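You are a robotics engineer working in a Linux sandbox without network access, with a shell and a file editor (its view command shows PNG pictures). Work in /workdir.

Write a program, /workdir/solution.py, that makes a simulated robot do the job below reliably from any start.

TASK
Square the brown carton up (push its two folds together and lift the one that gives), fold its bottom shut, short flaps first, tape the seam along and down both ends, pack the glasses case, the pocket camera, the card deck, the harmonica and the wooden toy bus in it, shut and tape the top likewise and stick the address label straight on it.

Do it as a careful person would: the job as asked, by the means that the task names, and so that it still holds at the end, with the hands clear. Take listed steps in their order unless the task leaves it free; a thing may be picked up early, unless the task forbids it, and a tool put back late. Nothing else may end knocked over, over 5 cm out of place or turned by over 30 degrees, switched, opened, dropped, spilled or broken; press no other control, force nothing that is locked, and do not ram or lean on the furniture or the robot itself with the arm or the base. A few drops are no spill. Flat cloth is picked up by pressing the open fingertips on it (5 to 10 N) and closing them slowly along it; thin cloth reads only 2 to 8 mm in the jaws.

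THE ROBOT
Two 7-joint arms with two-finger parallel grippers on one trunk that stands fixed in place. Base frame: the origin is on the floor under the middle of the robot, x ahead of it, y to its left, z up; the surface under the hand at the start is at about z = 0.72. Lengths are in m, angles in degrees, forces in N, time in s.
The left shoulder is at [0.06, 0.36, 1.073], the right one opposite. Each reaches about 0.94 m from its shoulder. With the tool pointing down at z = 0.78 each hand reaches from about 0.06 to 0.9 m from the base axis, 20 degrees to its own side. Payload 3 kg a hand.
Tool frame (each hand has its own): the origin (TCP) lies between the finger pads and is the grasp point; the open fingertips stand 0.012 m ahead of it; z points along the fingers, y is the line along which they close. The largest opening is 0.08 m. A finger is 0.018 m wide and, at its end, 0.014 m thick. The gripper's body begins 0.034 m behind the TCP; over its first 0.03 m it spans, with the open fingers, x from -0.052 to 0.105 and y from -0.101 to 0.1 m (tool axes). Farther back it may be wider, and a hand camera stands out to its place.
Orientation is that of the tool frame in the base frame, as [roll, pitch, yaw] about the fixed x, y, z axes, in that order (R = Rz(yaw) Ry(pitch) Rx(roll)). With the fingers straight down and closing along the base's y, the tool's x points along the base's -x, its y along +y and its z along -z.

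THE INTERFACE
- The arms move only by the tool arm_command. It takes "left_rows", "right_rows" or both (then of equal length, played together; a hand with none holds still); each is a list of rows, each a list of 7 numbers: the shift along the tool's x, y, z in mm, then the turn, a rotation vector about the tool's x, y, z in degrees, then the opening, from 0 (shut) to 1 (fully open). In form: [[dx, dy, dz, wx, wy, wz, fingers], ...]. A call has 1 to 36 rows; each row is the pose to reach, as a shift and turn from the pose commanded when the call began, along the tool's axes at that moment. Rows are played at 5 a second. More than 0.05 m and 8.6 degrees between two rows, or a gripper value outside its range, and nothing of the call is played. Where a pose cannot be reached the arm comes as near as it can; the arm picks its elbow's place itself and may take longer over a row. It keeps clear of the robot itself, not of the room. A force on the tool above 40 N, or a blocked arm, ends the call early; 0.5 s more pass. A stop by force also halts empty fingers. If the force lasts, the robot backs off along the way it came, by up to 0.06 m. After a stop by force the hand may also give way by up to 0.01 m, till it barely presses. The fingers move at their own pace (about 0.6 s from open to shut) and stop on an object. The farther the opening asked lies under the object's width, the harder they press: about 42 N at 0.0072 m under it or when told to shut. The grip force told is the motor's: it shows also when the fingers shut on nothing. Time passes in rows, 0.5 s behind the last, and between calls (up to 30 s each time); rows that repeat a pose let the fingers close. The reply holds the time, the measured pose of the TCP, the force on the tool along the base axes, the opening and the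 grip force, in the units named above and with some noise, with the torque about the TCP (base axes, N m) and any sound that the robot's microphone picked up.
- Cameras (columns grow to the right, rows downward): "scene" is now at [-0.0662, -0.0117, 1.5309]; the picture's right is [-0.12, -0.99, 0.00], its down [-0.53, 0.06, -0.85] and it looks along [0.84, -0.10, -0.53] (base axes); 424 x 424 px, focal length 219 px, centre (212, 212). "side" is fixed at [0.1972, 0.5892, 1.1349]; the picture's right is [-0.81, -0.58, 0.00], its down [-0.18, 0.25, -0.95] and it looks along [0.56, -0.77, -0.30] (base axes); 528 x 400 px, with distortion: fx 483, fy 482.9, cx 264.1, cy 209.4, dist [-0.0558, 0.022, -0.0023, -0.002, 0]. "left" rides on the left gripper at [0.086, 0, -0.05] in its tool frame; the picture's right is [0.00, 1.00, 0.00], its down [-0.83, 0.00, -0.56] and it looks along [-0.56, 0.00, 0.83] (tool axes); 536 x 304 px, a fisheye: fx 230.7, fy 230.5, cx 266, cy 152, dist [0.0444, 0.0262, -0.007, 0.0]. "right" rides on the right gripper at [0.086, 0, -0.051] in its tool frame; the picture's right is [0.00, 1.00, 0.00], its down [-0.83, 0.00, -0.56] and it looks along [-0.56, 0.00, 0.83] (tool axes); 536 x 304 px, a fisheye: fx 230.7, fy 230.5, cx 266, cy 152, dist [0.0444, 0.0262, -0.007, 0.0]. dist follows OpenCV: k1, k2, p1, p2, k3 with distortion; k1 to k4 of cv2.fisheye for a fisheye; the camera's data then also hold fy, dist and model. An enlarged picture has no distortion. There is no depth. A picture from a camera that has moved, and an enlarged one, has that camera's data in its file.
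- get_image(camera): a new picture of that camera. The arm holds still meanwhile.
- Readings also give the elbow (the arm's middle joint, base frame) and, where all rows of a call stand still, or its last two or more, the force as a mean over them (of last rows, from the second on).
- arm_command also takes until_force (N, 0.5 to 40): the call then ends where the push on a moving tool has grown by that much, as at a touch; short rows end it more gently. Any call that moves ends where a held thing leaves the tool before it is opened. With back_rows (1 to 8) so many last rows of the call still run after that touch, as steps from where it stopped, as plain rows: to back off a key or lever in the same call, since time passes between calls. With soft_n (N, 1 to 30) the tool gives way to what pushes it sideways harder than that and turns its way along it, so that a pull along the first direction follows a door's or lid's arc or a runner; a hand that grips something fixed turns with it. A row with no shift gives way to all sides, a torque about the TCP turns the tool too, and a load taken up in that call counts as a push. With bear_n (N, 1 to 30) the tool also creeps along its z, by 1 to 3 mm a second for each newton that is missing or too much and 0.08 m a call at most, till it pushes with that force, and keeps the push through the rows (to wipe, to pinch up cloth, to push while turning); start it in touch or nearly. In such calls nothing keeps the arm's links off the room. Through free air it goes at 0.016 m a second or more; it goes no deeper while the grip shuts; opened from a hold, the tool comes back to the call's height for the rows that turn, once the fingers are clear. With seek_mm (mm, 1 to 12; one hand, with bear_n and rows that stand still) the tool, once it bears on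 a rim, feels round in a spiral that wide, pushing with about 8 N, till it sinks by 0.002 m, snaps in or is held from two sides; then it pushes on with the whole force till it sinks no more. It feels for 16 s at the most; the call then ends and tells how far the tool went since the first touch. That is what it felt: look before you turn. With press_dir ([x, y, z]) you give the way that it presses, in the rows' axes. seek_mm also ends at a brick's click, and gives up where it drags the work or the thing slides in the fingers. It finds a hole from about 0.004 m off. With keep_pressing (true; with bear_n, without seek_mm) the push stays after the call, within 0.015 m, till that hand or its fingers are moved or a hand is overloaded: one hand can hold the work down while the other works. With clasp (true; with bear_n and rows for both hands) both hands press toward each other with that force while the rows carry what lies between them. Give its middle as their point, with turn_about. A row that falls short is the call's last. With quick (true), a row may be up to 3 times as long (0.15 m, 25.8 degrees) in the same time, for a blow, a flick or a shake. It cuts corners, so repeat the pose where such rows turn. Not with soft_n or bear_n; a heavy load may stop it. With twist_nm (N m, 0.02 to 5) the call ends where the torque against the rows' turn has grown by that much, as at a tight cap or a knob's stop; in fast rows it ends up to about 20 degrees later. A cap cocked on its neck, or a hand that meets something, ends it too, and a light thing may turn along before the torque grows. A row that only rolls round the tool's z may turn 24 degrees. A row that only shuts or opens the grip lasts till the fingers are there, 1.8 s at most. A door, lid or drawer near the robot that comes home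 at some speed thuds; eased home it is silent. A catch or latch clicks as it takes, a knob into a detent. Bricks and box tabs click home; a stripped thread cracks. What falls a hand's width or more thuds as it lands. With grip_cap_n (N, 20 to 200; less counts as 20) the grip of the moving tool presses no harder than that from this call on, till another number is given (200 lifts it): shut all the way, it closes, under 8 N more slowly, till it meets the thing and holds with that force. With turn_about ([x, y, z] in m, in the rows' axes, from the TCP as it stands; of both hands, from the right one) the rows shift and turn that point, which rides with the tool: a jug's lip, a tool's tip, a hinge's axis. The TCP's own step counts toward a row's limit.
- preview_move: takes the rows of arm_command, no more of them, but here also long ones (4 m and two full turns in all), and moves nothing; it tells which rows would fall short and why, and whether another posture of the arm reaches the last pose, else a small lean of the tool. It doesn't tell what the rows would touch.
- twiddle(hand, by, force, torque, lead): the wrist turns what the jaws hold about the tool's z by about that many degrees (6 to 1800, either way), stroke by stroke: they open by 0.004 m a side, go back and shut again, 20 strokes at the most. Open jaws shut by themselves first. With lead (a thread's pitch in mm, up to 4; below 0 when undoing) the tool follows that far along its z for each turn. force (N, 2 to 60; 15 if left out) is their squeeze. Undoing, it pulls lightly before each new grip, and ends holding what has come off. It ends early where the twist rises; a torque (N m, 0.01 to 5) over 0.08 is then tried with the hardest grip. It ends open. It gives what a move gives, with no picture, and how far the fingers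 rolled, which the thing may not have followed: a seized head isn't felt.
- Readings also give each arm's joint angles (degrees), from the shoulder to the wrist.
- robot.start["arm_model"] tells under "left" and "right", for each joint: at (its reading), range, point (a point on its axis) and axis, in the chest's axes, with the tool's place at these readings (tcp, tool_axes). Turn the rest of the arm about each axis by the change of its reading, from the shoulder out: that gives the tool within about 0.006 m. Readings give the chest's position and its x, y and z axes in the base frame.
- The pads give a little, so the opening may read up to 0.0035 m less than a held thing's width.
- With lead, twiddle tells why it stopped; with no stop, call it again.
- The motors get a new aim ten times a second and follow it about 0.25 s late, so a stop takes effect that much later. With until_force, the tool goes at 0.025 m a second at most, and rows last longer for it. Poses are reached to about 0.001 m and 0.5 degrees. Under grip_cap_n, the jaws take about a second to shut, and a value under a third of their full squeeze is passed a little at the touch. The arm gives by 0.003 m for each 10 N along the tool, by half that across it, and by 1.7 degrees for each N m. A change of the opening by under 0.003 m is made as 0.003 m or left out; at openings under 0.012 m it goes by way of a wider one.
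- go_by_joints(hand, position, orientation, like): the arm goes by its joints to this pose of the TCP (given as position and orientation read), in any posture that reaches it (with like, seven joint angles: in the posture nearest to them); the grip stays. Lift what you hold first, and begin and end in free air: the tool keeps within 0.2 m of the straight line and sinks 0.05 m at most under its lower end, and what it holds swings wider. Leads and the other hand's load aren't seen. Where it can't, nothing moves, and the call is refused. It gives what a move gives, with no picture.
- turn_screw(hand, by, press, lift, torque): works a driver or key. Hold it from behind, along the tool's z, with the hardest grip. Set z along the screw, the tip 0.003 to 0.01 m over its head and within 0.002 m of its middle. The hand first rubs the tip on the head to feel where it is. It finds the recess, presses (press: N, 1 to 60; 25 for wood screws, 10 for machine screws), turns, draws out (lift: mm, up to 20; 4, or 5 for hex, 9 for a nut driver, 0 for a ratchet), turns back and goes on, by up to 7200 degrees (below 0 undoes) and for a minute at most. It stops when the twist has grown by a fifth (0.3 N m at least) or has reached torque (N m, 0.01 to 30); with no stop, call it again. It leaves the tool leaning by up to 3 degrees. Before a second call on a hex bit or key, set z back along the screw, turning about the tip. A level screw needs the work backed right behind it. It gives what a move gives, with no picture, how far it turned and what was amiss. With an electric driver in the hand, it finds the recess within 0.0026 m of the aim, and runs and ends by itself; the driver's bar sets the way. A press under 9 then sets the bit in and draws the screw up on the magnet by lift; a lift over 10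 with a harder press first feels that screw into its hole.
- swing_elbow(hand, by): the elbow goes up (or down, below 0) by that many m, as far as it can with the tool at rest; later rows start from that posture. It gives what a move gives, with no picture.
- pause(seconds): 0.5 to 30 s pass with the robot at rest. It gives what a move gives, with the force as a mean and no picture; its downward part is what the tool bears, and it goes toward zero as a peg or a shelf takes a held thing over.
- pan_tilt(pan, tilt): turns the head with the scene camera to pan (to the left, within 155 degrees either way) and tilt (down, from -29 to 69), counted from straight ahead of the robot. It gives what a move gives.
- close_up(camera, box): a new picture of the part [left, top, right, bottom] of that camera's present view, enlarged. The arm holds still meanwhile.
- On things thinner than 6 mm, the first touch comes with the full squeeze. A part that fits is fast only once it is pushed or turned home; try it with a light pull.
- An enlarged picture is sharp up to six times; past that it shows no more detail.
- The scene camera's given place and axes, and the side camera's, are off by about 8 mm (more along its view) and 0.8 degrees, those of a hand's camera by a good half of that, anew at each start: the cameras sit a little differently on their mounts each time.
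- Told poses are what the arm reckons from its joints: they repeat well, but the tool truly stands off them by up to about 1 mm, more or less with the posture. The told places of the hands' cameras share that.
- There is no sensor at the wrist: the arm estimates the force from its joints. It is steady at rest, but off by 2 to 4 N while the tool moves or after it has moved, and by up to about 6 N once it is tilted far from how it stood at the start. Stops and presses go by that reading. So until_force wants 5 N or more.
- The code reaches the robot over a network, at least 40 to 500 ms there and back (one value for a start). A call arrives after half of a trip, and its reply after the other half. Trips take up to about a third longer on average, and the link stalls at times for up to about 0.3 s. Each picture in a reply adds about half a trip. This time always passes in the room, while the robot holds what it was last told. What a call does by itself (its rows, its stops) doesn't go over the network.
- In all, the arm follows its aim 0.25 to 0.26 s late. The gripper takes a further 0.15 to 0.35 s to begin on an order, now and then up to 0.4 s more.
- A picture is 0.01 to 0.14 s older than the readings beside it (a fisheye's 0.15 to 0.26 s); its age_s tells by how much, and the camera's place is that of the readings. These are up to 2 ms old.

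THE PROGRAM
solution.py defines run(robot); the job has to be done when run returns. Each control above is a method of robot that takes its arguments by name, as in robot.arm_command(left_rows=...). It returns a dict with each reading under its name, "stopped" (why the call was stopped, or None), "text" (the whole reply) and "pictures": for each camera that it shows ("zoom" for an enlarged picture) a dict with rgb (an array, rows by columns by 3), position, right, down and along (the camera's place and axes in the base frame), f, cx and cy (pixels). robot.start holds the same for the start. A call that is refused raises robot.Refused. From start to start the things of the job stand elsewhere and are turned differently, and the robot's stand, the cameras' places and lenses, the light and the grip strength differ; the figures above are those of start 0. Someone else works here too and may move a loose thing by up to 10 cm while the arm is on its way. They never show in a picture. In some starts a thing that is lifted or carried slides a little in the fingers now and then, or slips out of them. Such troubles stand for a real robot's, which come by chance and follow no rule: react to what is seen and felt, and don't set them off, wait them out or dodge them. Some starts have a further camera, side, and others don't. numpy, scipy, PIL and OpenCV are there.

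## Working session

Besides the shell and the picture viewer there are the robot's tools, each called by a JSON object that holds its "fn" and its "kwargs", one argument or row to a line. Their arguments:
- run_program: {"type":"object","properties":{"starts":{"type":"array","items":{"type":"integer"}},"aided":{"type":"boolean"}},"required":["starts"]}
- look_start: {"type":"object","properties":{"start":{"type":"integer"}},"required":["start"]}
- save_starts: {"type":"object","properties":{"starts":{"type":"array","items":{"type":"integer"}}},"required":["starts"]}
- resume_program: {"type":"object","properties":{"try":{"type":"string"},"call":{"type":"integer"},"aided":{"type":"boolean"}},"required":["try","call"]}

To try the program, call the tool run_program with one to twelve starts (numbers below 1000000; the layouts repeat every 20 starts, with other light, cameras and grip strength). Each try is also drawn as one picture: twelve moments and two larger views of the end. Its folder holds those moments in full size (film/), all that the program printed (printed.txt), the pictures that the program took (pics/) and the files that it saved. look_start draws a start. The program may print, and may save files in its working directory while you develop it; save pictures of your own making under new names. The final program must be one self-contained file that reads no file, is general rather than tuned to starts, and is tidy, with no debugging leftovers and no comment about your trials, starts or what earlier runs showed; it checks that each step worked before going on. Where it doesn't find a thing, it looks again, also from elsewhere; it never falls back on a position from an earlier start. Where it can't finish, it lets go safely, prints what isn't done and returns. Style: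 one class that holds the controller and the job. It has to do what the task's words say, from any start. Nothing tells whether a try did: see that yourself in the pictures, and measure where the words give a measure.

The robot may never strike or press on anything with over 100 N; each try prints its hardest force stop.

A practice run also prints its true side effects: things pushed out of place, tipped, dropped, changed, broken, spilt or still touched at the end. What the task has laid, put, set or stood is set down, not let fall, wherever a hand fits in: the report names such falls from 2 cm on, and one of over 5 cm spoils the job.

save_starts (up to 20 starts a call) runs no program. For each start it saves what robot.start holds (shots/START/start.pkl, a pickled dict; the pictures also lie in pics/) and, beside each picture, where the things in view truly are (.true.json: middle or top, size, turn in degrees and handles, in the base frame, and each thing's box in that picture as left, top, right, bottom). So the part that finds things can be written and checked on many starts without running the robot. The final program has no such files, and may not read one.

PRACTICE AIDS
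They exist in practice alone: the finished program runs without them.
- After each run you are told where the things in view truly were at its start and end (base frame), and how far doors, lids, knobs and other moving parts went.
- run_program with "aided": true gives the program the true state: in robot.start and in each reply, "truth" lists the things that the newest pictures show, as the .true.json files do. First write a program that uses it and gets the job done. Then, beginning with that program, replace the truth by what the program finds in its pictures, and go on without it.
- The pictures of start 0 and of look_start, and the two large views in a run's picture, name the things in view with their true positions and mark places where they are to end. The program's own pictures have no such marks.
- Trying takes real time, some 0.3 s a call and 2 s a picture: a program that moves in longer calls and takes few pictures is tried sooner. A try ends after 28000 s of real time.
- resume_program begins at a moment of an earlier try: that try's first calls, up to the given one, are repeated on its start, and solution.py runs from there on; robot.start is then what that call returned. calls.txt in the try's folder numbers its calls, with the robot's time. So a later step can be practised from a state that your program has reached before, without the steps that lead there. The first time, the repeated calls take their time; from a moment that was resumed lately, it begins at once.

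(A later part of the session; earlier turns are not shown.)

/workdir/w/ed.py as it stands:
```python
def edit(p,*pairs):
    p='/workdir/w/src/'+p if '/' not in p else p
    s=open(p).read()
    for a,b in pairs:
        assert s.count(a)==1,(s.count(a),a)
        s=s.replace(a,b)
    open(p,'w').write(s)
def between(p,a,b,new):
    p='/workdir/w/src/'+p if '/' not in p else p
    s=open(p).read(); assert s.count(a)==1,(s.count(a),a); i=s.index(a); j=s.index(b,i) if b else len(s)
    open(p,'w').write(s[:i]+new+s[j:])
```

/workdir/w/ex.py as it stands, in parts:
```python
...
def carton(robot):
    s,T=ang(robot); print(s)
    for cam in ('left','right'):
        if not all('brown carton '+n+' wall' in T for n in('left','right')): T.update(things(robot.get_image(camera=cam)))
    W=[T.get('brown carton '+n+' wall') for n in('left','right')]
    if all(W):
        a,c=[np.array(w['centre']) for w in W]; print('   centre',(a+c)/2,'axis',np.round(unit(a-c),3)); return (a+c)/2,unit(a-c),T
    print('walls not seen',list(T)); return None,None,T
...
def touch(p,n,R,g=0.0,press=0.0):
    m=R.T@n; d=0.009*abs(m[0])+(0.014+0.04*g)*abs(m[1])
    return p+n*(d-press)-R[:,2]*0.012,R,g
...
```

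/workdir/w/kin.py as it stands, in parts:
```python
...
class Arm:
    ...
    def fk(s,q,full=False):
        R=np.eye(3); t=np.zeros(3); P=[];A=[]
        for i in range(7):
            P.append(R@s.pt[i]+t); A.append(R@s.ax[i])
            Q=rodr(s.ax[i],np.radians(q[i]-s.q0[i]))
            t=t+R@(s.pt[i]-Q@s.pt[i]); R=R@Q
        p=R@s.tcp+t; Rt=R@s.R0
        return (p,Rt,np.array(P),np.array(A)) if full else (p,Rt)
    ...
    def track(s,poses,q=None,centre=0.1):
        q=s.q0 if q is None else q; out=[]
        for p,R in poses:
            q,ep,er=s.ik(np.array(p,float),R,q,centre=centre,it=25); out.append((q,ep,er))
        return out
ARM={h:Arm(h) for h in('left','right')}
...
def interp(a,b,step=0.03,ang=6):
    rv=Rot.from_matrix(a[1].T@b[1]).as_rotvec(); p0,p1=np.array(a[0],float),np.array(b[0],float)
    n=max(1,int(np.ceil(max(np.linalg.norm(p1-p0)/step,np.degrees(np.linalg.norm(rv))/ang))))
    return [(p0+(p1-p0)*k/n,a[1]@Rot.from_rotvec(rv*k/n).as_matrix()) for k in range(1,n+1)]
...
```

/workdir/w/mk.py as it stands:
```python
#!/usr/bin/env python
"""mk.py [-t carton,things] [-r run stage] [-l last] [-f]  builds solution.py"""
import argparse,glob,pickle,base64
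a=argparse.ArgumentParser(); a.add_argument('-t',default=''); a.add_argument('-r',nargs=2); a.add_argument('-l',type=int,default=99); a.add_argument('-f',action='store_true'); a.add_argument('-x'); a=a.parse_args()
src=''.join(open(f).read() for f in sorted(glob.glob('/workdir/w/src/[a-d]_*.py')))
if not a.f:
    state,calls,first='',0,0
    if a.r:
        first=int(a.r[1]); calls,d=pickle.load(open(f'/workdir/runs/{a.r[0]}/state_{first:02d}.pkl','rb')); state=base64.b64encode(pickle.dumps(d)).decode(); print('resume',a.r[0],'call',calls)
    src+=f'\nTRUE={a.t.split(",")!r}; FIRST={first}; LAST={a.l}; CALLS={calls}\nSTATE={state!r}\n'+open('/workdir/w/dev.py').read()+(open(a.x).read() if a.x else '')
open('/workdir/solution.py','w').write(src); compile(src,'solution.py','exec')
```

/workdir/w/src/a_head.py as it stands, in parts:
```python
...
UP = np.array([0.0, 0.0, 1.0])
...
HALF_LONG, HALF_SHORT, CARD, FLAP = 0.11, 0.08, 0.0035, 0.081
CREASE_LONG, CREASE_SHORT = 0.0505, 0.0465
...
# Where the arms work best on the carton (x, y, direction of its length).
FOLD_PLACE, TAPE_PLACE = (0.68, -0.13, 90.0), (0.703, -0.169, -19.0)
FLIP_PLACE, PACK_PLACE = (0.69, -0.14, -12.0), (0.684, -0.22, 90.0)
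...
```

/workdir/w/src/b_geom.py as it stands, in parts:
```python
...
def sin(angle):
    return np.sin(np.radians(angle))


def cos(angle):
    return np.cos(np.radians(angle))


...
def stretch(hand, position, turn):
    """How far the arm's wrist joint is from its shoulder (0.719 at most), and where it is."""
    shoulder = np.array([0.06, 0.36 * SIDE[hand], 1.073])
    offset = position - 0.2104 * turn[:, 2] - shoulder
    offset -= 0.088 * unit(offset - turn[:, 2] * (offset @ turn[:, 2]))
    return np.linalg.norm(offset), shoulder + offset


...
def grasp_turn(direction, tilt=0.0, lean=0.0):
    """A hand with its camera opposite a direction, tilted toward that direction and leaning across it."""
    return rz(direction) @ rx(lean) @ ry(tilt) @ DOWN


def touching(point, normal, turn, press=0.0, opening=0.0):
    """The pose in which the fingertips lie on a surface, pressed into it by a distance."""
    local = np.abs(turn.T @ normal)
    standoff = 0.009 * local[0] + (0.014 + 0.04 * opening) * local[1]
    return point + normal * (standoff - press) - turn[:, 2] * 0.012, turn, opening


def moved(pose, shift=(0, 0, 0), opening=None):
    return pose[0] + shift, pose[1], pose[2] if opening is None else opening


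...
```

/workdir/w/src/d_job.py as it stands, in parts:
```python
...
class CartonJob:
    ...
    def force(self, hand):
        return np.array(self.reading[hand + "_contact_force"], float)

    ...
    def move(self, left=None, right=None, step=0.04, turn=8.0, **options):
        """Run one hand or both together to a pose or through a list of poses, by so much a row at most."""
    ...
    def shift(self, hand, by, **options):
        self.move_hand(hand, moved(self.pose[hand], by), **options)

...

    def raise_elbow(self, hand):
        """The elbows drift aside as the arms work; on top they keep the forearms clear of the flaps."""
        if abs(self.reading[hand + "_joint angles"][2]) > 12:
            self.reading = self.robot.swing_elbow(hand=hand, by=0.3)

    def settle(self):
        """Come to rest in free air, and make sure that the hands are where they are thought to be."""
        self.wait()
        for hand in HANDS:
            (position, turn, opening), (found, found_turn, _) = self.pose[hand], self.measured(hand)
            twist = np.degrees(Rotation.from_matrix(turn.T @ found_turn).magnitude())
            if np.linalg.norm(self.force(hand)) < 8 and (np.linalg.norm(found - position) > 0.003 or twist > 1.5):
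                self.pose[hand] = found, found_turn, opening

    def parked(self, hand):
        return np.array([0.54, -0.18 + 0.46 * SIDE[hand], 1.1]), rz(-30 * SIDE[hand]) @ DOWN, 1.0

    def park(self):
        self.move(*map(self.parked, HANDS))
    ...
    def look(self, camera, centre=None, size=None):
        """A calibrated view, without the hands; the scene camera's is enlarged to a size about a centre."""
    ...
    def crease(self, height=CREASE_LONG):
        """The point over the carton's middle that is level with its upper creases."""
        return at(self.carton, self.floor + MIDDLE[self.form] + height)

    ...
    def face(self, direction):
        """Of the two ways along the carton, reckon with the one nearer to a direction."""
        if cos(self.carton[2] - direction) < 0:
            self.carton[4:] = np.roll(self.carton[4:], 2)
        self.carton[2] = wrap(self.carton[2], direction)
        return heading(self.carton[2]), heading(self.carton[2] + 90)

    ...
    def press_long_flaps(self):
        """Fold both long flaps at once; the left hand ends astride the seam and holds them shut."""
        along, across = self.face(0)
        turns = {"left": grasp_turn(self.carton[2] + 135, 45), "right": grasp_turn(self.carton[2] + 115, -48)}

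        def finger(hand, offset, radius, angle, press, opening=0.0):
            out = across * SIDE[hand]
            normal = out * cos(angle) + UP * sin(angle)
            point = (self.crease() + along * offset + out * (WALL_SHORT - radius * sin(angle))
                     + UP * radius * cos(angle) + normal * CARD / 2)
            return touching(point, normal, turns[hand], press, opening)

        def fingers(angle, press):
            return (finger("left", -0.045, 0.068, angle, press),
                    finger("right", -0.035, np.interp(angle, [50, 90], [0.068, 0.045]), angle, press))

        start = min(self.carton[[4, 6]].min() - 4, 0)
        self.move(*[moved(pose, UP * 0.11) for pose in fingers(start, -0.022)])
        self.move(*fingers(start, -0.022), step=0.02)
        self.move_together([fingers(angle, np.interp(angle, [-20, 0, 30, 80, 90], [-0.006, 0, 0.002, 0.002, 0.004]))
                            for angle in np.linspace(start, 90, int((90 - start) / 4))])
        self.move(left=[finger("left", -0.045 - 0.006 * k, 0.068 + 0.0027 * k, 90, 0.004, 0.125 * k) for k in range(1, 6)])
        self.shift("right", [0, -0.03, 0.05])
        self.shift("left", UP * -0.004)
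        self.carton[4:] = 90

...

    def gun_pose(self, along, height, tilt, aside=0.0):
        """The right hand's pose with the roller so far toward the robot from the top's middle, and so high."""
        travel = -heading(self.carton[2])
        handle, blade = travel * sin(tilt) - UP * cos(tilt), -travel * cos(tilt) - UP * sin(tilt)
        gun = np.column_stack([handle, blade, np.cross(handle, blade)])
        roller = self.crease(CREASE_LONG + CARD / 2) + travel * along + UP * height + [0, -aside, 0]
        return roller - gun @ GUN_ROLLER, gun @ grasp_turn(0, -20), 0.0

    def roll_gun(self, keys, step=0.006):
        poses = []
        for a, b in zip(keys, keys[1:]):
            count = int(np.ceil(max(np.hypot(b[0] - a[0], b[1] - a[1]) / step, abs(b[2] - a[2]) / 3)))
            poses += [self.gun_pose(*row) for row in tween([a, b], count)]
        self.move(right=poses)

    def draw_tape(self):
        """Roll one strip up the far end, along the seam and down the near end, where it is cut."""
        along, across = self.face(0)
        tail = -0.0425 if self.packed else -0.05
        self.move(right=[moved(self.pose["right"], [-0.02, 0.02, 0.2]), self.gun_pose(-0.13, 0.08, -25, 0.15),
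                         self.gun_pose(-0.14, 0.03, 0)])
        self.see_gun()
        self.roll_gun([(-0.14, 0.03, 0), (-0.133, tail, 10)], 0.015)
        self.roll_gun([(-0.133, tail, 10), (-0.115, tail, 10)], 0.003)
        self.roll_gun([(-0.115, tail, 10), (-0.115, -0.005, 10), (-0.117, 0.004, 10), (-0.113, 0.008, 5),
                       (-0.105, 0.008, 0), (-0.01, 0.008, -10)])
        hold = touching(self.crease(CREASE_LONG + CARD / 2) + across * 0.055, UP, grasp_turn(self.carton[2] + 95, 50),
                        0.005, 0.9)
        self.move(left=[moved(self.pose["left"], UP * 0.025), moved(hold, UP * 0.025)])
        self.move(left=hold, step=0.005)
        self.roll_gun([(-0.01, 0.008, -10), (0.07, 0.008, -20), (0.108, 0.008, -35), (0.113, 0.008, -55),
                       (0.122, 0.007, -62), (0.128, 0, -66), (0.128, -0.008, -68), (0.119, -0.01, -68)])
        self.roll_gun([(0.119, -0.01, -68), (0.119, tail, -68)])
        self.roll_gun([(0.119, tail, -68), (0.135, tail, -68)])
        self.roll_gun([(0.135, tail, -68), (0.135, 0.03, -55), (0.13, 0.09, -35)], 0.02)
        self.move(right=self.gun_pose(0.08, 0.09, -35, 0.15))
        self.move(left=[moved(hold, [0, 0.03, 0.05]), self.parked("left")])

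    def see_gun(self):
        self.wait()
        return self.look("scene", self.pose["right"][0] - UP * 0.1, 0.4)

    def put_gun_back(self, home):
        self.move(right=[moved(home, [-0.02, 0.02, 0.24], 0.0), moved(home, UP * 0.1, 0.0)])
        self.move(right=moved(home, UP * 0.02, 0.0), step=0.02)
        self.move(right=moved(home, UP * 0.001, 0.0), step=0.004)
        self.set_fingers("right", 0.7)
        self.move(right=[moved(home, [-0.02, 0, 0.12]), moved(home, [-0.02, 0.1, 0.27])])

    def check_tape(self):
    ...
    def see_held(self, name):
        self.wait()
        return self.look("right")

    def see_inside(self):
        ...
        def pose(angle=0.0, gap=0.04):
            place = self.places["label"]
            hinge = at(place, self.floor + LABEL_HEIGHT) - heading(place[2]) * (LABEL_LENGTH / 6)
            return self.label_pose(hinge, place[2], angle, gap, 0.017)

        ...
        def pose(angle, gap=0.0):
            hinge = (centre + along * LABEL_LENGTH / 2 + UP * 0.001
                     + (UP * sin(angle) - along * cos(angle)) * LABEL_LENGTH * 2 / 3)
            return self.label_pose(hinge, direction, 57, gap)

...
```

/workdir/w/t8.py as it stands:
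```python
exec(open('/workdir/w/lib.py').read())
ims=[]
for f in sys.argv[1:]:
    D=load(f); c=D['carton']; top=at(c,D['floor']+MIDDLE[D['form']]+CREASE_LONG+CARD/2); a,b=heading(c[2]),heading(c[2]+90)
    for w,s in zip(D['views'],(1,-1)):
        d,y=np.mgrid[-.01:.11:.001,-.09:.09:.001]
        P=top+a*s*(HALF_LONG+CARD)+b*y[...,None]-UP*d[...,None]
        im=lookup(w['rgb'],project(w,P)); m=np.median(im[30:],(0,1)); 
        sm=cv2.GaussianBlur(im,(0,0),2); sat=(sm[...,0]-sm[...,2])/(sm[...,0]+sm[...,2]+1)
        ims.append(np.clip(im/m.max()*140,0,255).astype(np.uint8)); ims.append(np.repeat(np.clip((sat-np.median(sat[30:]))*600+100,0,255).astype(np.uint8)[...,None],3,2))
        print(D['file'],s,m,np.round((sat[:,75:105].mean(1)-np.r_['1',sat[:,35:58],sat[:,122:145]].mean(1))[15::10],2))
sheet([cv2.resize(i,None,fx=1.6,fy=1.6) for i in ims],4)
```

View /workdir/w/v.png

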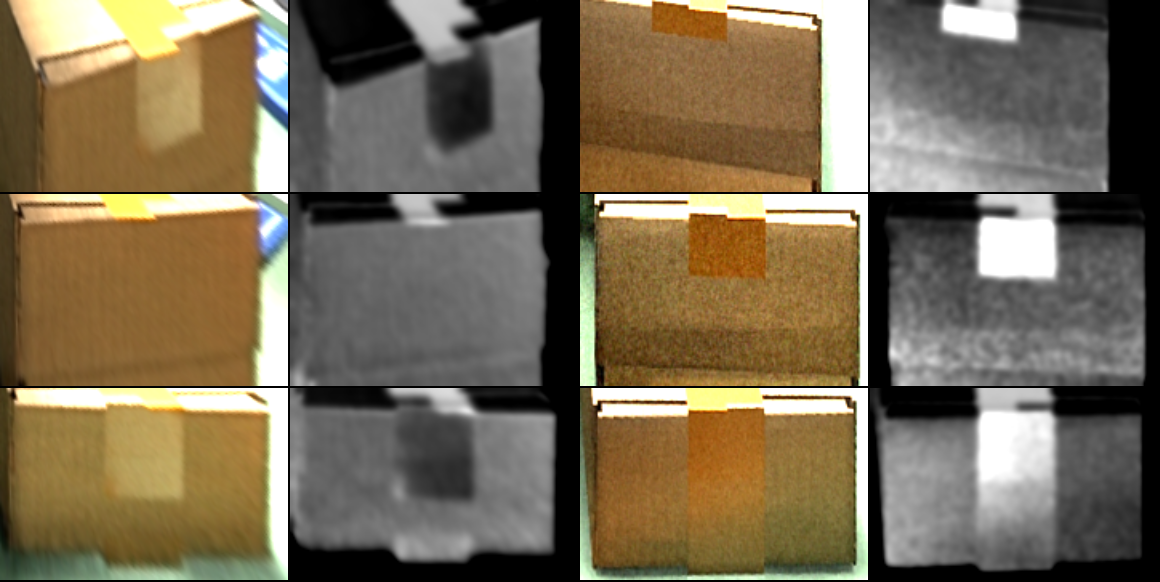

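```bash
cd /workdir; for s in 3 8; do sed -n '/===== 5/,/===== 7/p' runs/071_start$s/log.txt | sed 's/hardest press[^/]*//; s/ q[-0-9,]*//g' | grep -v "get_image\|close_up\|take_gun\|approach\|put_gun\|true tape" | cut -c1-190; sed -n '/===== 7/,/===== 8/p' runs/071_start$s/log.txt | grep "true carton" | head -1; done; grep -n "def \|al\b" runs/044_start1/solution.py | head -0; sed -n '/^def run/,$p' runs/044_start1/solution.py | head -50
```

```text
===== 5 fold the long bottom flaps calls 84
85 press_long_flaps t=229 |l p[ 0.7    -0.0292  1.0948] F[1. 0. 0.] g0.0000 |r p[ 0.6331 -0.2827  1.0945] F[3. 1. 2.] g0.0000
86 press_long_flaps t=231 |l p[ 0.7004 -0.0291  0.9851] F[1. 0. 0.] g0.0000 |r p[ 0.6333 -0.2818  0.9851] F[3. 2. 2.] g0.0000
87 press_long_flaps t=236 |l p[ 0.6636 -0.1346  0.9274] F[0. 2. 6.] g0.0000 |r p[ 0.6614 -0.2007  0.927 ] F[2. 1. 7.] g0.0000
88 press_long_flaps t=238 |l p[ 0.6325 -0.1373  0.9275] F[4. 0. 4.] g0.0508
89 press_long_flaps t=239 |r p[ 0.6609 -0.2319  0.9732] F[3. 1. 1.] g0.0000
90 press_long_flaps t=240 |l p[ 0.6323 -0.1376  0.9273] F[ 2.  1. 10.] g0.0508
91 see_held_carton t=243 |r p[ 0.6652 -0.3597  1.0409] F[-0.  0. -0.] g0.0799
92 see_held_carton:wait t=245 |l p[ 0.632  -0.1376  0.9273] F[ 1.  2. 10.] g0.0504 |r p[ 0.6651 -0.3596  1.0412] F[-0.  0. -0.] g0.0799
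94 see_held_carton t=247 |r p[ 0.7956 -0.3068  1.0102] F[ 0. -1. -1.] g0.0799
95 see_held_carton:wait t=248 |l p[ 0.6319 -0.1376  0.9275] F[ 0.  2. 11.] g0.0504 |r p[ 0.7952 -0.3063  1.0102] F[ 0. -1. -2.] g0.0799
   true carton inverted [  0.698   -0.178  -14.5345  92.5376  90.3     90.      90.1     90.    ]
===== 6 tape the bottom calls 98
109 draw_tape t=280 |r p[ 0.8667 -0.2189  1.1321] F[ 3.  1. -2.] g0.0220
110 see_gun:wait t=281 |l p[ 0.6318 -0.1381  0.9271] F[ 1.  2. 11.] g0.0504 T[-0.1   0.01 -0.27] |r p[ 0.866  -0.2197  1.1323] F[ 2.  1. -2.] g0.0220 T[-0.18  0.25  0.19]
   truth tape gun [0.883, -0.225, 1.084] yaw -24.0 tilt 90 [0.93, 1.238]
112 roll_gun t=284 |r p[ 0.8915 -0.2258  1.0442] F[ 3.  2. -1.] g0.0220 T[-0.36  0.15  0.32]
113 roll_gun t=286 |r p[ 0.8762 -0.2222  1.0446] F[ 8.  0. -2.] g0.0220 T[-0.41 -0.8   0.28] ## heard: rip
114 roll_gun t=293 |r p[ 0.7075 -0.1786  1.1178] F[ 4. -1.  9.] g0.0220 T[-0.12  0.1   0.14] ## heard: rip, rip, rip, rip, rip
115 draw_tape t=296 |l p[ 0.7139 -0.1147  0.9476] F[-0.  2. -0.] g0.0724
116 draw_tape t=298 |l p[ 0.7146 -0.1155  0.9273] F[0. 1. 7.] g0.0724
117 roll_gun t=306 |r p[ 0.4191 -0.1037  1.0044] F[-4.  0. -2.] g0.0220 T[-0.07  1.    0.03] ## heard: rip, rip, rip, rip
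118 roll_gun t=306 |r p[ 0.4238 -0.1058  1.0044] F[-3.  1. -1.] g0.0220 T[-0.22  0.82 -0.11]
119 roll_gun t=309 |r p[ 0.4238 -0.1055  0.9643] F[-3. -0. -2.] g0.0220 T[0.04 0.66 0.13]
120 roll_gun t=310 |r p[ 0.4097 -0.1014  0.9643] F[ 1.  0. -2.] g0.0220 T[-0.01  0.44  0.  ]
121 roll_gun t=313 |r p[ 0.4942 -0.1239  1.1773] F[ 1.  2. -2.] g0.0220 T[-0.28  0.32 -0.03] ## heard: snap
122 draw_tape t=315 |r p[ 0.542  -0.2859  1.1777] F[ 2.  1. -3.] g0.0220
123 draw_tape t=321 |l p[0.5407 0.2804 1.0998] F[-0. -0.  1.] g0.0799
129 check_tape t=339 |r p[ 0.799  -0.3074  1.0114] F[-1. -2. -0.] g0.0799
130 check_tape:wait t=340 |l p[0.5406 0.2802 1.1001] F[-0.  0.  1.] g0.0799 |r p[ 0.7989 -0.3072  1.0112] F[-1. -2. -1.] g0.0799
   sounds ['heard:', 'rip', 'heard:', 'rip', 'rip', 'rip', 'rip', 'rip', 'heard:', 'rip', 'rip', 'rip', 'rip', 'heard:', 'snap'] []
===== 7 set it upright calls 132
   true carton inverted [ 0.7055 -0.1905 -7.7305 92.4726 90.3    90.     90.3    90.    ]
===== 5 fold the long bottom flaps calls 84
85 press_long_flaps t=215 |l p[ 0.6995 -0.0288  1.0945] F[-2.  0.  4.] g0.0000 |r p[ 0.6342 -0.2824  1.0943] F[ 1. -2.  3.] g0.0000
86 press_long_flaps t=217 |l p[ 0.6994 -0.0294  0.9849] F[ 0. -1.  2.] g0.0000 |r p[ 0.6334 -0.2817  0.9843] F[ 2. -2.  3.] g0.0000
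87 press_long_flaps t=223 |l p[ 0.6637 -0.1346  0.9275] F[1. 3. 7.] g0.0000 |r p[ 0.6621 -0.2012  0.9267] F[ 2.  1. 12.] g0.0000
88 press_long_flaps t=224 |l p[ 0.6315 -0.1377  0.9273] F[ 1. -0.  5.] g0.0499
89 press_long_flaps t=225 |r p[ 0.6612 -0.2313  0.9733] F[ 2. -1.  3.] g0.0000
90 press_long_flaps t=226 |l p[ 0.6308 -0.1379  0.9271] F[ 0.  1. 15.] g0.0499
91 see_held_carton t=228 |r p[ 0.6657 -0.3589  1.0429] F[ 1.  0. -1.] g0.0800
92 see_held_carton:wait t=230 |l p[ 0.6308 -0.1379  0.927 ] F[-1.  0. 13.] g0.0499 |r p[ 0.6656 -0.3589  1.0422] F[ 1.  0. -1.] g0.0800
94 see_held_carton t=232 |r p[ 0.7956 -0.3058  1.0106] F[ 1.  0. -0.] g0.0800
95 see_held_carton:wait t=233 |l p[ 0.6313 -0.1378  0.9272] F[-1.  1. 13.] g0.0499 |r p[ 0.7954 -0.3059  1.0111] F[ 1. -0. -0.] g0.0800
   true carton inverted [  0.7005  -0.1775 -14.7827  92.3684  90.3     90.      90.2     90.    ]
===== 6 tape the bottom calls 98
109 draw_tape t=262 |r p[ 0.8688 -0.2212  1.132 ] F[2. 1. 0.] g0.0221
110 see_gun:wait t=263 |l p[ 0.6316 -0.1378  0.9272] F[-0. -1. 12.] g0.0496 T[0.05 0.01 0.1 ] |r p[ 0.8688 -0.2213  1.1322] F[2. 1. 0.] g0.0221 T[-0.42  0.32  0.26]
   truth tape gun [0.886, -0.225, 1.084] yaw -102.0 tilt 89 [0.93, 1.238]
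112 roll_gun t=266 |r p[ 0.8935 -0.2262  1.044 ] F[ 2. -1. -0.] g0.0221 T[-0.41  0.16  0.36]
113 roll_gun t=268 |r p[ 0.8776 -0.2224  1.0442] F[ 7. -1.  0.] g0.0224 T[-0.45 -0.6   0.37]
114 roll_gun t=274 |r p[ 0.7107 -0.1784  1.1183] F[ 6. -1. 10.] g0.0221 T[-0.16  0.1   0.38] ## heard: rip, rip, rip
115 draw_tape t=278 |l p[ 0.7159 -0.1152  0.9481] F[-1. -2.  3.] g0.0717
116 draw_tape t=280 |l p[ 0.7156 -0.1161  0.9271] F[ 0. -2.  8.] g0.0717
117 roll_gun t=288 |r p[ 0.422  -0.1023  1.0059] F[-3.  2.  1.] g0.0224 T[-0.39  1.01  0.09] ## heard: rip, rip, rip, rip
118 roll_gun t=288 |r p[ 0.4267 -0.1036  1.0041] F[-3.  3.  1.] g0.0230 T[-0.39  1.07  0.  ] ## heard: rip
119 roll_gun t=291 |r p[ 0.4265 -0.1041  0.965 ] F[0. 2. 1.] g0.0230 T[-0.37  0.91  0.31]
120 roll_gun t=292 |r p[ 0.4124 -0.1001  0.9649] F[4. 2. 0.] g0.0230 T[-0.19  0.52  0.08]
121 roll_gun t=295 |r p[ 0.497  -0.1217  1.1777] F[ 1.  1. -1.] g0.0230 T[-0.2   0.31 -0.17] ## heard: snap
122 draw_tape t=297 |r p[ 0.5456 -0.2854  1.1779] F[ 2.  1. -1.] g0.0230
123 draw_tape t=303 |l p[0.5394 0.2795 1.0999] F[-1.  0.  5.] g0.0797
129 check_tape t=322 |r p[ 0.8005 -0.3074  1.0099] F[ 1. -1. -0.] g0.0800
130 check_tape:wait t=324 |l p[0.5404 0.2799 1.0997] F[ 0. -1.  5.] g0.0797 |r p[ 0.8005 -0.3072  1.0107] F[ 1. -1. -1.] g0.0800
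   sounds ['heard:', 'rip', 'rip', 'rip', 'heard:', 'rip', 'rip', 'rip', 'rip', 'heard:', 'rip', 'heard:', 'snap'] []
===== 7 set it upright calls 132
   true carton inverted [  0.7005  -0.176  -14.4703  92.1312  90.3     90.      90.3     90.    ]
def run(robot):
    b=Base(robot)
    c,n,T=carton(robot)
    yaw(b,robot,c*[1,1,0],np.degrees(np.arctan2(n[1],n[0]))-90,np.array([0.705,-0.168,0]),68)
    b.move('right',[0.72,-0.30,1.05],RZ(90)@DOWN,0.0)
    c,n,T=carton(robot); c[2]=0.911; n=unit([-n[0],-n[1],0])
    longs(b,robot,c,n); print(rd(b.last,'left'))
    b.move('left',b.P['left']-UP*0.002)
    c,n,T=carton(robot); c[2]=0.9128; psi=np.degrees(np.arctan2(n[1],n[0]))%360
    ax=RZ(psi-180)@np.array([1.,0,0]); lat=np.cross(UP,ax)
    getgun(b,robot)
    b.move('right',*gunpose(c+[0,-0.15,0],psi,-0.13,0.06,-25)); b.move('right',*gunpose(c,psi,-0.14,0.03,0))
    def go(*K,step=0.006):
        gunpath(b,c,psi,[go.k,*K],step); go.k=K[-1]; print(K[-1],FR(b.last),b.last['right_finger_gap'])
    go.k=(-0.14,0.03,0)
    go((-0.133,-0.05,10),step=0.015); print(rd(b.last,'right'))
    go((-0.121,-0.05,10),step=0.003); go((-0.121,-0.005,10)); go((-0.119,0.004,10),(-0.114,0.009,5),(-0.105,0.0095,0)); go((-0.01,0.0095,-10))
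    print(ang(robot,'side')[0])
    b.move('left',b.P['left']+UP*0.025); RL=lean(psi-180+95,50); print(ang(robot,'side')[0],FR(b.last))
    b.move('left',*touch(c+lat*0.055+UP*0.02,UP,RL,0.9)); r=b.move('left',*touch(c+lat*0.055,UP,RL,0.9,0.005),step=0.005); print(FR(r,'left'))
    print(ang(robot,'side')[0],FR(b.last))
    go((0.03,0.009,-15)); go((0.07,0.009,-20)); go((0.108,0.008,-35)); go((0.113,0.008,-55)); go((0.122,0.007,-62),(0.128,0,-66),(0.128,-0.008,-68),(0.119,-0.010,-68))
    go((0.119,-0.03,-68)); go((0.119,-0.05,-68)); print(rd(b.last,'right'))
    go((0.135,-0.05,-68)); snap(robot,'side',c+[-0.11,0.03,-0.04],0.18)
    go((0.135,0.03,-55),step=0.02); go((0.13,0.09,-35),step=0.02)
    b.move('right',*gunpose(c+[0,-0.15,0],psi,0.08,0.09,-35)); print(rd(b.last,'right'))
    b.move('left',b.P['left']+[0,0.03,0.05]); b.move('left',[0.55,0.25,1.05],DOWN)
    b.move('right',[0.66,-0.6,1.0],TG); snap(robot,'scene',c+[0,0,-0.03],0.3); carton(robot)
    b.move('right',PG+[0,0,0.03],step=0.02); r=b.move('right',PG+[0,0,0.001],step=0.004); print(rd(r,'right'))
    b.play({'right':[(b.P['right'],TG,0.7)]*4}); b.move('right',PG+[-0.02,0,0.12]); b.move('right',[0.6,-0.4,1.05],DOWN)
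    print(snap(robot,'right').get('red tape gun'))
```

```bash
cd /workdir
cat w/kin.py; cat w/k3.py
```

```text
import numpy as np, pickle
from scipy.spatial.transform import Rotation as Rot
from base import *
ST=pickle.load(open('/workdir/shots/0/start.pkl','rb'))
CH=np.array([0,0,1.073])
def rodr(a,t):
    K=np.array([[0,-a[2],a[1]],[a[2],0,-a[0]],[-a[1],a[0],0]]); return np.eye(3)+np.sin(t)*K+(1-np.cos(t))*K@K
class Arm:
    def __init__(s,h,st=ST):
        m=st['arm_model'][h]; s.h=h
        s.q0=np.array(m['at']); s.rng=np.array(m['range']); s.pt=np.array(m['point'])+CH; s.ax=np.array([unit(a) for a in m['axis']])
        s.tcp=np.array(m['tcp'])+CH; s.R0=Rot.from_matrix(np.array(m['tool_axes']).T).as_matrix()
    def fk(s,q,full=False):
        R=np.eye(3); t=np.zeros(3); P=[];A=[]
        for i in range(7):
            P.append(R@s.pt[i]+t); A.append(R@s.ax[i])
            Q=rodr(s.ax[i],np.radians(q[i]-s.q0[i]))
            t=t+R@(s.pt[i]-Q@s.pt[i]); R=R@Q
        p=R@s.tcp+t; Rt=R@s.R0
        return (p,Rt,np.array(P),np.array(A)) if full else (p,Rt)
    def ik(s,p,R,q,it=60,margin=3,centre=0.0):
        q=np.array(q,float); lo,hi=s.rng[:,0]+margin,s.rng[:,1]-margin
        for k in range(it):
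            pp,RR,P,A=s.fk(q,True)
            e=np.r_[p-pp,0.3*Rot.from_matrix(R@RR.T).as_rotvec()]
            if np.linalg.norm(e)<2e-4 and (centre==0 or k>8): break
            J=np.vstack([np.cross(A,pp-P).T,0.3*A.T])
            w=np.ones(7)
            for _ in range(3):
                Jw=J*w; Ji=Jw.T@np.linalg.inv(Jw@Jw.T+1e-4*np.eye(6))
                dq=w*(Ji@e)
                if centre:
                    u=(q-(lo+hi)/2)/((hi-lo)/2); g=-centre*u**5
                    dq+=w*((np.eye(7)-Ji@Jw)@g)
                bad=((q<=lo+1e-6)&(dq<0))|((q>=hi-1e-6)&(dq>0))
                if not (bad&(w>0)).any(): break
                w[bad]=0
            dq=np.degrees(dq); dq*=min(1,15/max(1e-9,abs(dq).max()))
            q=np.clip(q+dq,lo,hi)
        pp,RR=s.fk(q)
        return q,np.linalg.norm(p-pp),np.degrees(np.linalg.norm(Rot.from_matrix(R@RR.T).as_rotvec()))
    def solve(s,p,R,n=12,seed=0):
        rs=np.random.RandomState(seed); out=[]
        for k in range(n):
            q0=s.q0 if k==0 else s.rng[:,0]+rs.rand(7)*(s.rng[:,1]-s.rng[:,0])
            q,ep,er=s.ik(np.array(p,float),R,q0)
            if ep<1e-3 and er<0.5: out.append(q)
        return out
    def track(s,poses,q=None,centre=0.1):
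        q=s.q0 if q is None else q; out=[]
        for p,R in poses:
            q,ep,er=s.ik(np.array(p,float),R,q,centre=centre,it=25); out.append((q,ep,er))
        return out
ARM={h:Arm(h) for h in('left','right')}
def RX(a): return Rot.from_euler('x',a,degrees=True).as_matrix()
def RY(a): return Rot.from_euler('y',a,degrees=True).as_matrix()
def RZ(a): return Rot.from_euler('z',a,degrees=True).as_matrix()
def interp(a,b,step=0.03,ang=6):
    rv=Rot.from_matrix(a[1].T@b[1]).as_rotvec(); p0,p1=np.array(a[0],float),np.array(b[0],float)
    n=max(1,int(np.ceil(max(np.linalg.norm(p1-p0)/step,np.degrees(np.linalg.norm(rv))/ang))))
    return [(p0+(p1-p0)*k/n,a[1]@Rot.from_rotvec(rv*k/n).as_matrix()) for k in range(1,n+1)]
def check(h,keys,q=None,verbose=True):
    A=ARM[h]; q=A.q0 if q is None else q; cur=A.fk(q); worst=0
    for k in keys:
        o=A.track(interp(cur,k),q); q=o[-1][0]; cur=k
        ep=max(x[1] for x in o); er=max(x[2] for x in o); worst=max(worst,ep)
        if verbose:
            P=A.fk(q,True)[2]
            print(h,np.round(k[0],3),'q',np.round(q).astype(int),'err %.0fmm %.0fdeg'%(ep*1e3,er),'elbow',np.round(P[3],2),'wrist',np.round(P[5],2),'d=%.3f'%np.linalg.norm(P[5]-P[0]))
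    return q,worst
from kin import *
exec(open('/workdir/w/ex.py').read())
A=ARM['right']
def run(c,psi,a1,v=False):
    q=np.array([-2,15,-21,117,24,33,-40.]); cur=A.fk(q); Q=[];E=[];W=[];D=[]
    K=[gunpose(c+[0,-0.12,0],psi,-0.13,0.06,-25)[:2]]+[gunpose(c,psi,*k)[:2] for k in((-0.14,0.02,0),(-0.135,-0.05,a1),(-0.12,0,a1),(-0.11,0.008,a1),(0,0.008,-15),(0.11,0.008,-55),(0.128,-0.008,-72),(0.12,-0.055,-72))]
    for i,k in enumerate(K):
        o=A.track(interp(cur,k),q); q=o[-1][0]; cur=k
        o=o if i else o[-1:]
        Q+=[x[0] for x in o]; E+=[x[1] for x in o]
        P=A.fk(q,True)[2]; W.append(P[5]); D.append(np.linalg.norm(P[5]-P[0]))
        if v: print(np.round(k[0],3),np.round(q),np.round(P[3],2),np.round(P[5],2))
    Q=np.array(Q); m=np.minimum(Q-A.rng[:,0],A.rng[:,1]-Q).min(0)
    return 'err %2.0f d %.3f margin %s step %2.0f q4 %3.0f-%3.0f |q6| %2.0f wy %.2f'%(max(E)*1e3,max(D),np.round(m).astype(int),np.abs(np.diff(Q,axis=0)).max(),Q[:,3].min(),Q[:,3].max(),np.abs(Q[:,5]).min(),W[-1][1])
if __name__=='__main__':
  for psi in (140,155,165,175):
    for c in ((.67,-.12),(.67,-.18),(.70,-.16)):
        for top in (.913,.833):
            print(psi,c,top,run(np.array([*c,top]),psi,15))
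```

```bash
cd /workdir; cat > w/k4.py <<'E'
import sys; sys.path.insert(0,'/workdir/w')
import kin
exec(open('/workdir/w/lib.py').read())
A=kin.ARM['right']
class J(CartonJob):
    def __init__(s,c,form): s.floor=.729; s.form=form; s.carton=np.r_[c,90,90,90,90,90]
def run(c,form,a1,a2=-68,v=False):
    j=J(c,form); q=np.array([-2,15,-21,117,24,33,-40.]); cur=A.fk(q); Q=[];E=[];W=[];S=[]
    K=[j.gun_pose(*k)[:2] for k in((-.13,.08,-25,.15),(-.14,.03,0),(-.14,-.05,a1),(-.115,0,a1),(-.105,.008,a1-10),(0,.008,-10),(.11,.008,-45),(.128,-.008,a2),(.12,-.05,a2),(.135,-.05,a2))]
    for i,k in enumerate(K):
        o=A.track(kin.interp(cur,k),q); q=o[-1][0]; cur=k; o=o if i else o[-1:]
        Q+=[x[0] for x in o]; E+=[x[1] for x in o]; P=A.fk(q,True)[2]; W.append(P[5]); S.append(stretch('right',*k)[0])
        if v: print(np.round(k[0],3),np.round(q),np.round(P[3],2),np.round(P[5],2),'%.3f'%S[-1])
    Q=np.array(Q); m=np.minimum(Q-A.rng[:,0],A.rng[:,1]-Q).min(0)
    return 'err %2.0f str %.3f mar %s step %2.0f q4max %3.0f wrist %s'%(max(E)*1e3,max(S),np.round(m).astype(int),np.abs(np.diff(Q,axis=0)).max(),Q[:,3].max(),np.round(W[-1],2))
if __name__=='__main__':
    print(A.rng.T)
    for c,a in (((.703,-.169,-17),10),((.703,-.169,-30),30),((.72,-.17,-38),35),((.74,-.17,-45),40),((.71,-.17,-45),45),((.76,-.17,-55),45),((.73,-.17,-55),45),((.76,-.17,-65),45),((.76,-.17,-80),45)):
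        for form in ('inverted','upright'): print(c,a,form[0],run(c,form,a))
E
python w/k4.py
```

```text
[[-164.  -99. -164.    6. -164.  -33. -209.]
 [ 164.   99.  164.  174.  164.  179.  119.]]
(0.703, -0.169, -17) 10 i err  0 str 0.711 mar [144  35 152   9  12  77  28] step 12 q4max 165 wrist [ 0.29 -0.23  1.08]
(0.703, -0.169, -17) 10 u err  0 str 0.712 mar [153  29 144  11  13  84  33] step 12 q4max 163 wrist [ 0.3  -0.24  1.  ]
(0.703, -0.169, -30) 30 i err 35 str 0.729 mar [45  4 57  7  3 65  3] step 156 q4max 153 wrist [ 0.35 -0.22  0.97]
(0.703, -0.169, -30) 30 u err 16 str 0.733 mar [105  12  82  16   3  70   7] step 53 q4max 151 wrist [ 0.35 -0.21  0.95]
(0.72, -0.17, -38) 35 i err 26 str 0.721 mar [114   3  66  26   3  57   3] step 49 q4max 143 wrist [ 0.26 -0.01  1.01]
(0.72, -0.17, -38) 35 u err 40 str 0.727 mar [26  3 77 23  3 60  7] step 109 q4max 141 wrist [0.26 0.01 0.96]
(0.74, -0.17, -45) 40 i err 18 str 0.717 mar [35  3 74 35  3 51  3] step 74 q4max 131 wrist [0.3  0.04 0.99]
(0.74, -0.17, -45) 40 u err 31 str 0.725 mar [36  3 77 23  3 50  3] step 55 q4max 132 wrist [0.3  0.05 0.94]
(0.71, -0.17, -45) 45 i err 18 str 0.701 mar [30  3 71 39  3 52  3] step 54 q4max 135 wrist [0.27 0.04 0.99]
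(0.71, -0.17, -45) 45 u err 30 str 0.710 mar [31  3 78 33  3 48  4] step 84 q4max 136 wrist [0.27 0.05 0.93]
(0.76, -0.17, -55) 45 i err  8 str 0.691 mar [49  3 79 47  3 39  4] step 43 q4max 113 wrist [0.37 0.1  0.97]
(0.76, -0.17, -55) 45 u err 20 str 0.701 mar [51  3 80 41  3 34  7] step 37 q4max 117 wrist [0.37 0.11 0.92]
(0.73, -0.17, -55) 45 i err  7 str 0.662 mar [44  3 77 56  3 39 10] step 46 q4max 118 wrist [0.34 0.1  0.97]
(0.73, -0.17, -55) 45 u err 20 str 0.672 mar [46  3 80 51  3 34 15] step 60 q4max 123 wrist [0.33 0.11 0.91]
(0.76, -0.17, -65) 45 i err  0 str 0.632 mar [61  3 84 71  6 22 15] step 30 q4max 103 wrist [0.42 0.13 0.92]
(0.76, -0.17, -65) 45 u err  2 str 0.643 mar [62  3 84 66  4  9  3] step 37 q4max 108 wrist [0.42 0.08 0.83]
(0.76, -0.17, -80) 45 i err 30 str 0.612 mar [81  9 91 45  3  3 31] step 37 q4max 104 wrist [0.49 0.19 0.98]
(0.76, -0.17, -80) 45 u err 36 str 0.626 mar [78  3 90 43  3  3 37] step 35 q4max 105 wrist [0.48 0.18 0.9 ]
```

```bash
cd /workdir; python - <<'E'
import sys; sys.path.insert(0,'/workdir/w')
from ed import *
between('d_job.py','    def raise_elbow(','    def settle(','''    def raise_elbow(self, hand):
        """The elbows drift aside as the arms work; on top they keep the forearms clear of the flaps."""
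        joints = np.array(self.reading[hand + "_joint angles"], float)
        if abs(joints[2]) > 10:
            position, turn, _ = self.pose[hand]
            like = joints + joints[2] * np.array([cos(joints[1]), 0, -1, 0, sin(joints[1]), 0, 0])
            self.reading = self.robot.go_by_joints(hand=hand, position=position.tolist(), like=like.tolist(),
                                                   orientation=Rotation.from_matrix(turn).as_euler("xyz", True).tolist())

    def bear_down(self, pose, force):
        """Press the left fingertips down with a force, from a pose in which they just touch."""
        self.move(left=moved(pose, UP * 0.006), step=0.01)
        free = self.force("left")[2]
        self.move(left=moved(pose, UP * -force / 4000), step=0.004)
        for _ in range(2):
            self.shift("left", UP * -np.clip((force + free - self.force("left")[2]) / 2800, -0.003, 0.003))

''')
edit('d_job.py',
('''        self.shift("left", UP * -0.004)
''','''        self.shift("left", UP * -0.007)
'''),
('''    def gun_pose(self, along, height, tilt, aside=0.0):
        """The right hand's pose with the roller so far toward the robot from the top's middle, and so high."""
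''','''    def gun_pose(self, along, height, tilt, strain=0.0, aside=0.0):
        """The right hand's pose with the roller so far toward the robot from the top's middle, and so high.

        With a strain the hand turns on by that angle, so that the jaws spring the roller against a wall.
        """
'''),
("gun @ grasp_turn(0, -20), 0.0","gun @ grasp_turn(-strain, -20), 0.0"),
("abs(b[2] - a[2]) / 3)))","abs(b[2] + b[3] - a[2] - a[3]) / 3)))"),
)
between('d_job.py','    def draw_tape(','    def see_gun(','''    def draw_tape(self):
        """Roll one strip up the far end, along the seam and down the near end, where it is cut."""
        along, across = self.face(0)
        tail = -0.0425 if self.packed else -0.05
        self.move(right=[moved(self.pose["right"], [-0.02, 0.02, 0.2]), self.gun_pose(-0.13, 0.08, -25, 0, 0.15),
                         self.gun_pose(-0.14, 0.03, 0)])
        self.see_gun()
        self.roll_gun([(-0.14, 0.03, 0, 0), (-0.133, tail, 10, 0)], 0.015)
        self.roll_gun([(-0.133, tail, 10, 0), (-0.12, tail, 10, 0)], 0.003)
        for s in range(0, 16, 3):
            self.roll_gun([(-0.12, tail, 10, s), (-0.12, tail, 10, s + 3)]); self.see_gun()
        self.roll_gun([(-0.12, tail, 10, 18), (-0.12, -0.03, 10, 18)])
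        self.roll_gun([(-0.12, -0.03, 10, 18), (-0.12, -0.008, 10, 18)])
        self.roll_gun([(-0.12, -0.008, 10, 18), (-0.115, -0.005, 10, 0)])
        self.roll_gun([(-0.115, -0.005, 10, 0), (-0.117, 0.004, 10, 0), (-0.113, 0.008, 5, 0),
                       (-0.105, 0.008, 0, 0), (-0.01, 0.008, -10, 0)])
        self.see_gun()
        hold = touching(self.crease(CREASE_LONG + CARD / 2) + across * 0.055, UP, grasp_turn(self.carton[2] + 95, 50),
                        opening=0.9)
        self.move(left=[moved(self.pose["left"], UP * 0.03), moved(hold, UP * 0.02)])
        self.bear_down(hold, 20)
        self.roll_gun([(-0.01, 0.008, -10, 0), (0.07, 0.008, -20, 0), (0.108, 0.008, -35, 0), (0.113, 0.008, -55, 0),
                       (0.122, 0.007, -62, 0), (0.128, 0, -66, 0), (0.128, -0.008, -68, 0), (0.122, -0.01, -68, 0)])
        for s in range(0, -9, -3):
            self.roll_gun([(0.122, -0.01, -68, s), (0.122, -0.01, -68, s - 3)]); self.see_gun()
        self.roll_gun([(0.122, -0.01, -68, -9), (0.122, -0.03, -68, -9)])
        self.roll_gun([(0.122, -0.03, -68, -9), (0.122, tail, -68, -9)])
        self.roll_gun([(0.122, tail, -68, -9), (0.122, tail, -68, 0), (0.135, tail, -68, 0)])
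        self.roll_gun([(0.135, tail, -68, 0), (0.135, 0.03, -55, 0), (0.13, 0.09, -35, 0)], 0.02)
        self.see_gun()
        self.move(right=self.gun_pose(0.08, 0.09, -35, 0, 0.15))
        self.move(left=[moved(hold, [0, 0.03, 0.05]), self.parked("left")])

''')
edit('d_job.py',('''        return self.look("scene", self.pose["right"][0] - UP * 0.1, 0.4)
''','''        return self.look("right")
'''))
edit('a_head.py',("(0.703, -0.169, -19.0)","(0.703, -0.165, -25.0)"))
E
python - <<'E'
exec(open('/workdir/w/lib.py').read())
class J(CartonJob):
    def __init__(s): s.floor=.729; s.form='inverted'; s.carton=np.r_[.7,-.17,-20,90,90,90,90,90]
j=J(); print(j.gun_pose(-.12,-.05,10,15)[1].round(3)); print(j.gun_pose(-.12,-.05,25,0)[1].round(3)); print(j.gun_pose(-.12,-.05,-5,0)[1].round(3)); print(stretch('right',*j.gun_pose(-.12,-.05,10,18)[:2]))
E
python w/mk.py -t carton,things -r 071_start8 4 -l 6
```

```text
[[ 0.49   0.852  0.186]
 [ 0.186 -0.31   0.932]
 [ 0.852 -0.423 -0.31 ]]
[[ 0.49   0.852  0.186]
 [ 0.186 -0.31   0.932]
 [ 0.852 -0.423 -0.31 ]]
[[ 0.04   0.936  0.349]
 [ 0.349 -0.341  0.873]
 [ 0.936  0.087 -0.341]]
(np.float64(0.6960019102595048), array([ 0.7532, -0.4158,  1.1017]))
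resume 071_start8 call 71
```

{"fn": "resume_program", "kwargs": {
  "try": "071_start8",
  "call": 71,
  "aided": true
}}

```text
start 8: the program ran to its end; ended at 356 s after 101 calls; force stops 0; side effects: none; picture: runs/074_start8/film.png
truly, at the start (base frame, m): brown carton middle [0.705, -0.11, 0.731], turned -90.0 degrees; glasses case middle [0.87, 0.12, 0.746], turned -90.0 degrees; brown carton inside top [0.66, -0.11, 0.812], turned -90.0 degrees; pocket camera middle [0.77, 0.195, 0.743], turned -90.0 degrees; card deck middle [0.77, 0.074, 0.738], turned -90.0 degrees; harmonica middle [0.66, 0.12, 0.739], turned -90.0 degrees; wooden toy bus middle [0.695, -0.465, 0.746], turned -90.0 degrees; address label middle [0.825, -0.475, 0.804], turned -90.0 degrees; brown carton back bottom flap middle [0.614, -0.27, 0.74], turned to 0.0 degrees (shut 90.0, open 0.0); small soap dish middle [0.785, 0.43, 0.732], turned -90.0 degrees; brown carton right bottom flap middle [0.617, -0.3, 0.734], turned to -0.0 degrees (shut 90.0, open 0.0); brown carton back wall middle [0.705, -0.27, 0.74], turned to 178.0 degrees (shut 90.0, open 0.0); shampoo bottle middle [0.89, 0.435, 0.764], turned -90.0 degrees; round guest soap middle [0.775, 0.51, 0.73], turned -90.0 degrees; brown carton front bottom flap middle [0.614, -0.11, 0.731], turned to 0.0 degrees (shut 90.0, open 0.0); brown carton left bottom flap middle [0.618, -0.08, 0.737], turned to 0.0 degrees (shut 90.0, open 0.0)
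truly, at the end (base frame, m): brown carton middle [0.674, -0.251, 0.86], turned -22.0 degrees; glasses case middle [0.87, 0.12, 0.746], turned -90.0 degrees; brown carton inside top [0.704, -0.175, 0.905], turned -22.0 degrees; pocket camera middle [0.77, 0.195, 0.743], turned -90.0 degrees; card deck middle [0.77, 0.074, 0.738], turned -90.0 degrees; harmonica middle [0.66, 0.12, 0.739], turned -90.0 degrees; wooden toy bus middle [0.695, -0.465, 0.746], turned -90.0 degrees; address label middle [0.825, -0.475, 0.804], turned -90.0 degrees; brown carton right bottom flap middle [0.767, -0.202, 0.907], turned to 90.0 degrees (shut 90.0, open 0.0); brown carton front bottom flap middle [0.689, -0.214, 0.911], turned to 90.2 degrees (shut 90.0, open 0.0); brown carton right wall middle [0.805, -0.216, 0.86], turned to 92.3 degrees (shut 90.0, open 0.0); brown carton back bottom flap middle [0.714, -0.135, 0.911], turned to 90.3 degrees (shut 90.0, open 0.0); brown carton left bottom flap middle [0.636, -0.146, 0.907], turned to 90.0 degrees (shut 90.0, open 0.0); brown carton right top flap middle [0.805, -0.216, 0.773], turned to 0.0 degrees (shut 90.0, open 0.0); brown carton back wall middle [0.729, -0.097, 0.86], turned to 87.7 degrees (shut 90.0, open 0.0); brown carton front top flap middle [0.674, -0.25, 0.769], turned to 1.8 degrees (shut 90.0, open 0.0)
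truly, parts that move: brown carton back bottom flap turns from 90 (shut) to 0 (open) degrees: 0 at the start, 0 to 90.3 on the way, 90.3 at the end; brown carton right bottom flap turns from 90 (shut) to 0 (open) degrees: -0 at the start, -0 to 144.7 on the way, 90 at the end; brown carton back wall turns from 90 (shut) to 0 (open) degrees: 178 at the start, 45.4 to 178 on the way, 87.7 at the end; brown carton front bottom flap turns from 90 (shut) to 0 (open) degrees: 0 at the start, -2.7 to 90.3 on the way, 90.2 at the end; brown carton left bottom flap turns from 90 (shut) to 0 (open) degrees: 0 at the start, 0 to 144.7 on the way, 90 at the end; brown carton back top flap turns from 90 (shut) to 0 (open) degrees: 0 at the start, 0 to 2.2 on the way, 0.5 at the end; top bedroom chest drawer slides from 0 (shut) to 313 (open) mm: 0 at the start, 0 to 0 on the way, 0 at the end; brown carton left wall turns from 90 (shut) to 0 (open) degrees: 2 at the start, 2 to 134.6 on the way, 92.3 at the end
The carton is packed, taped and labelled.
```

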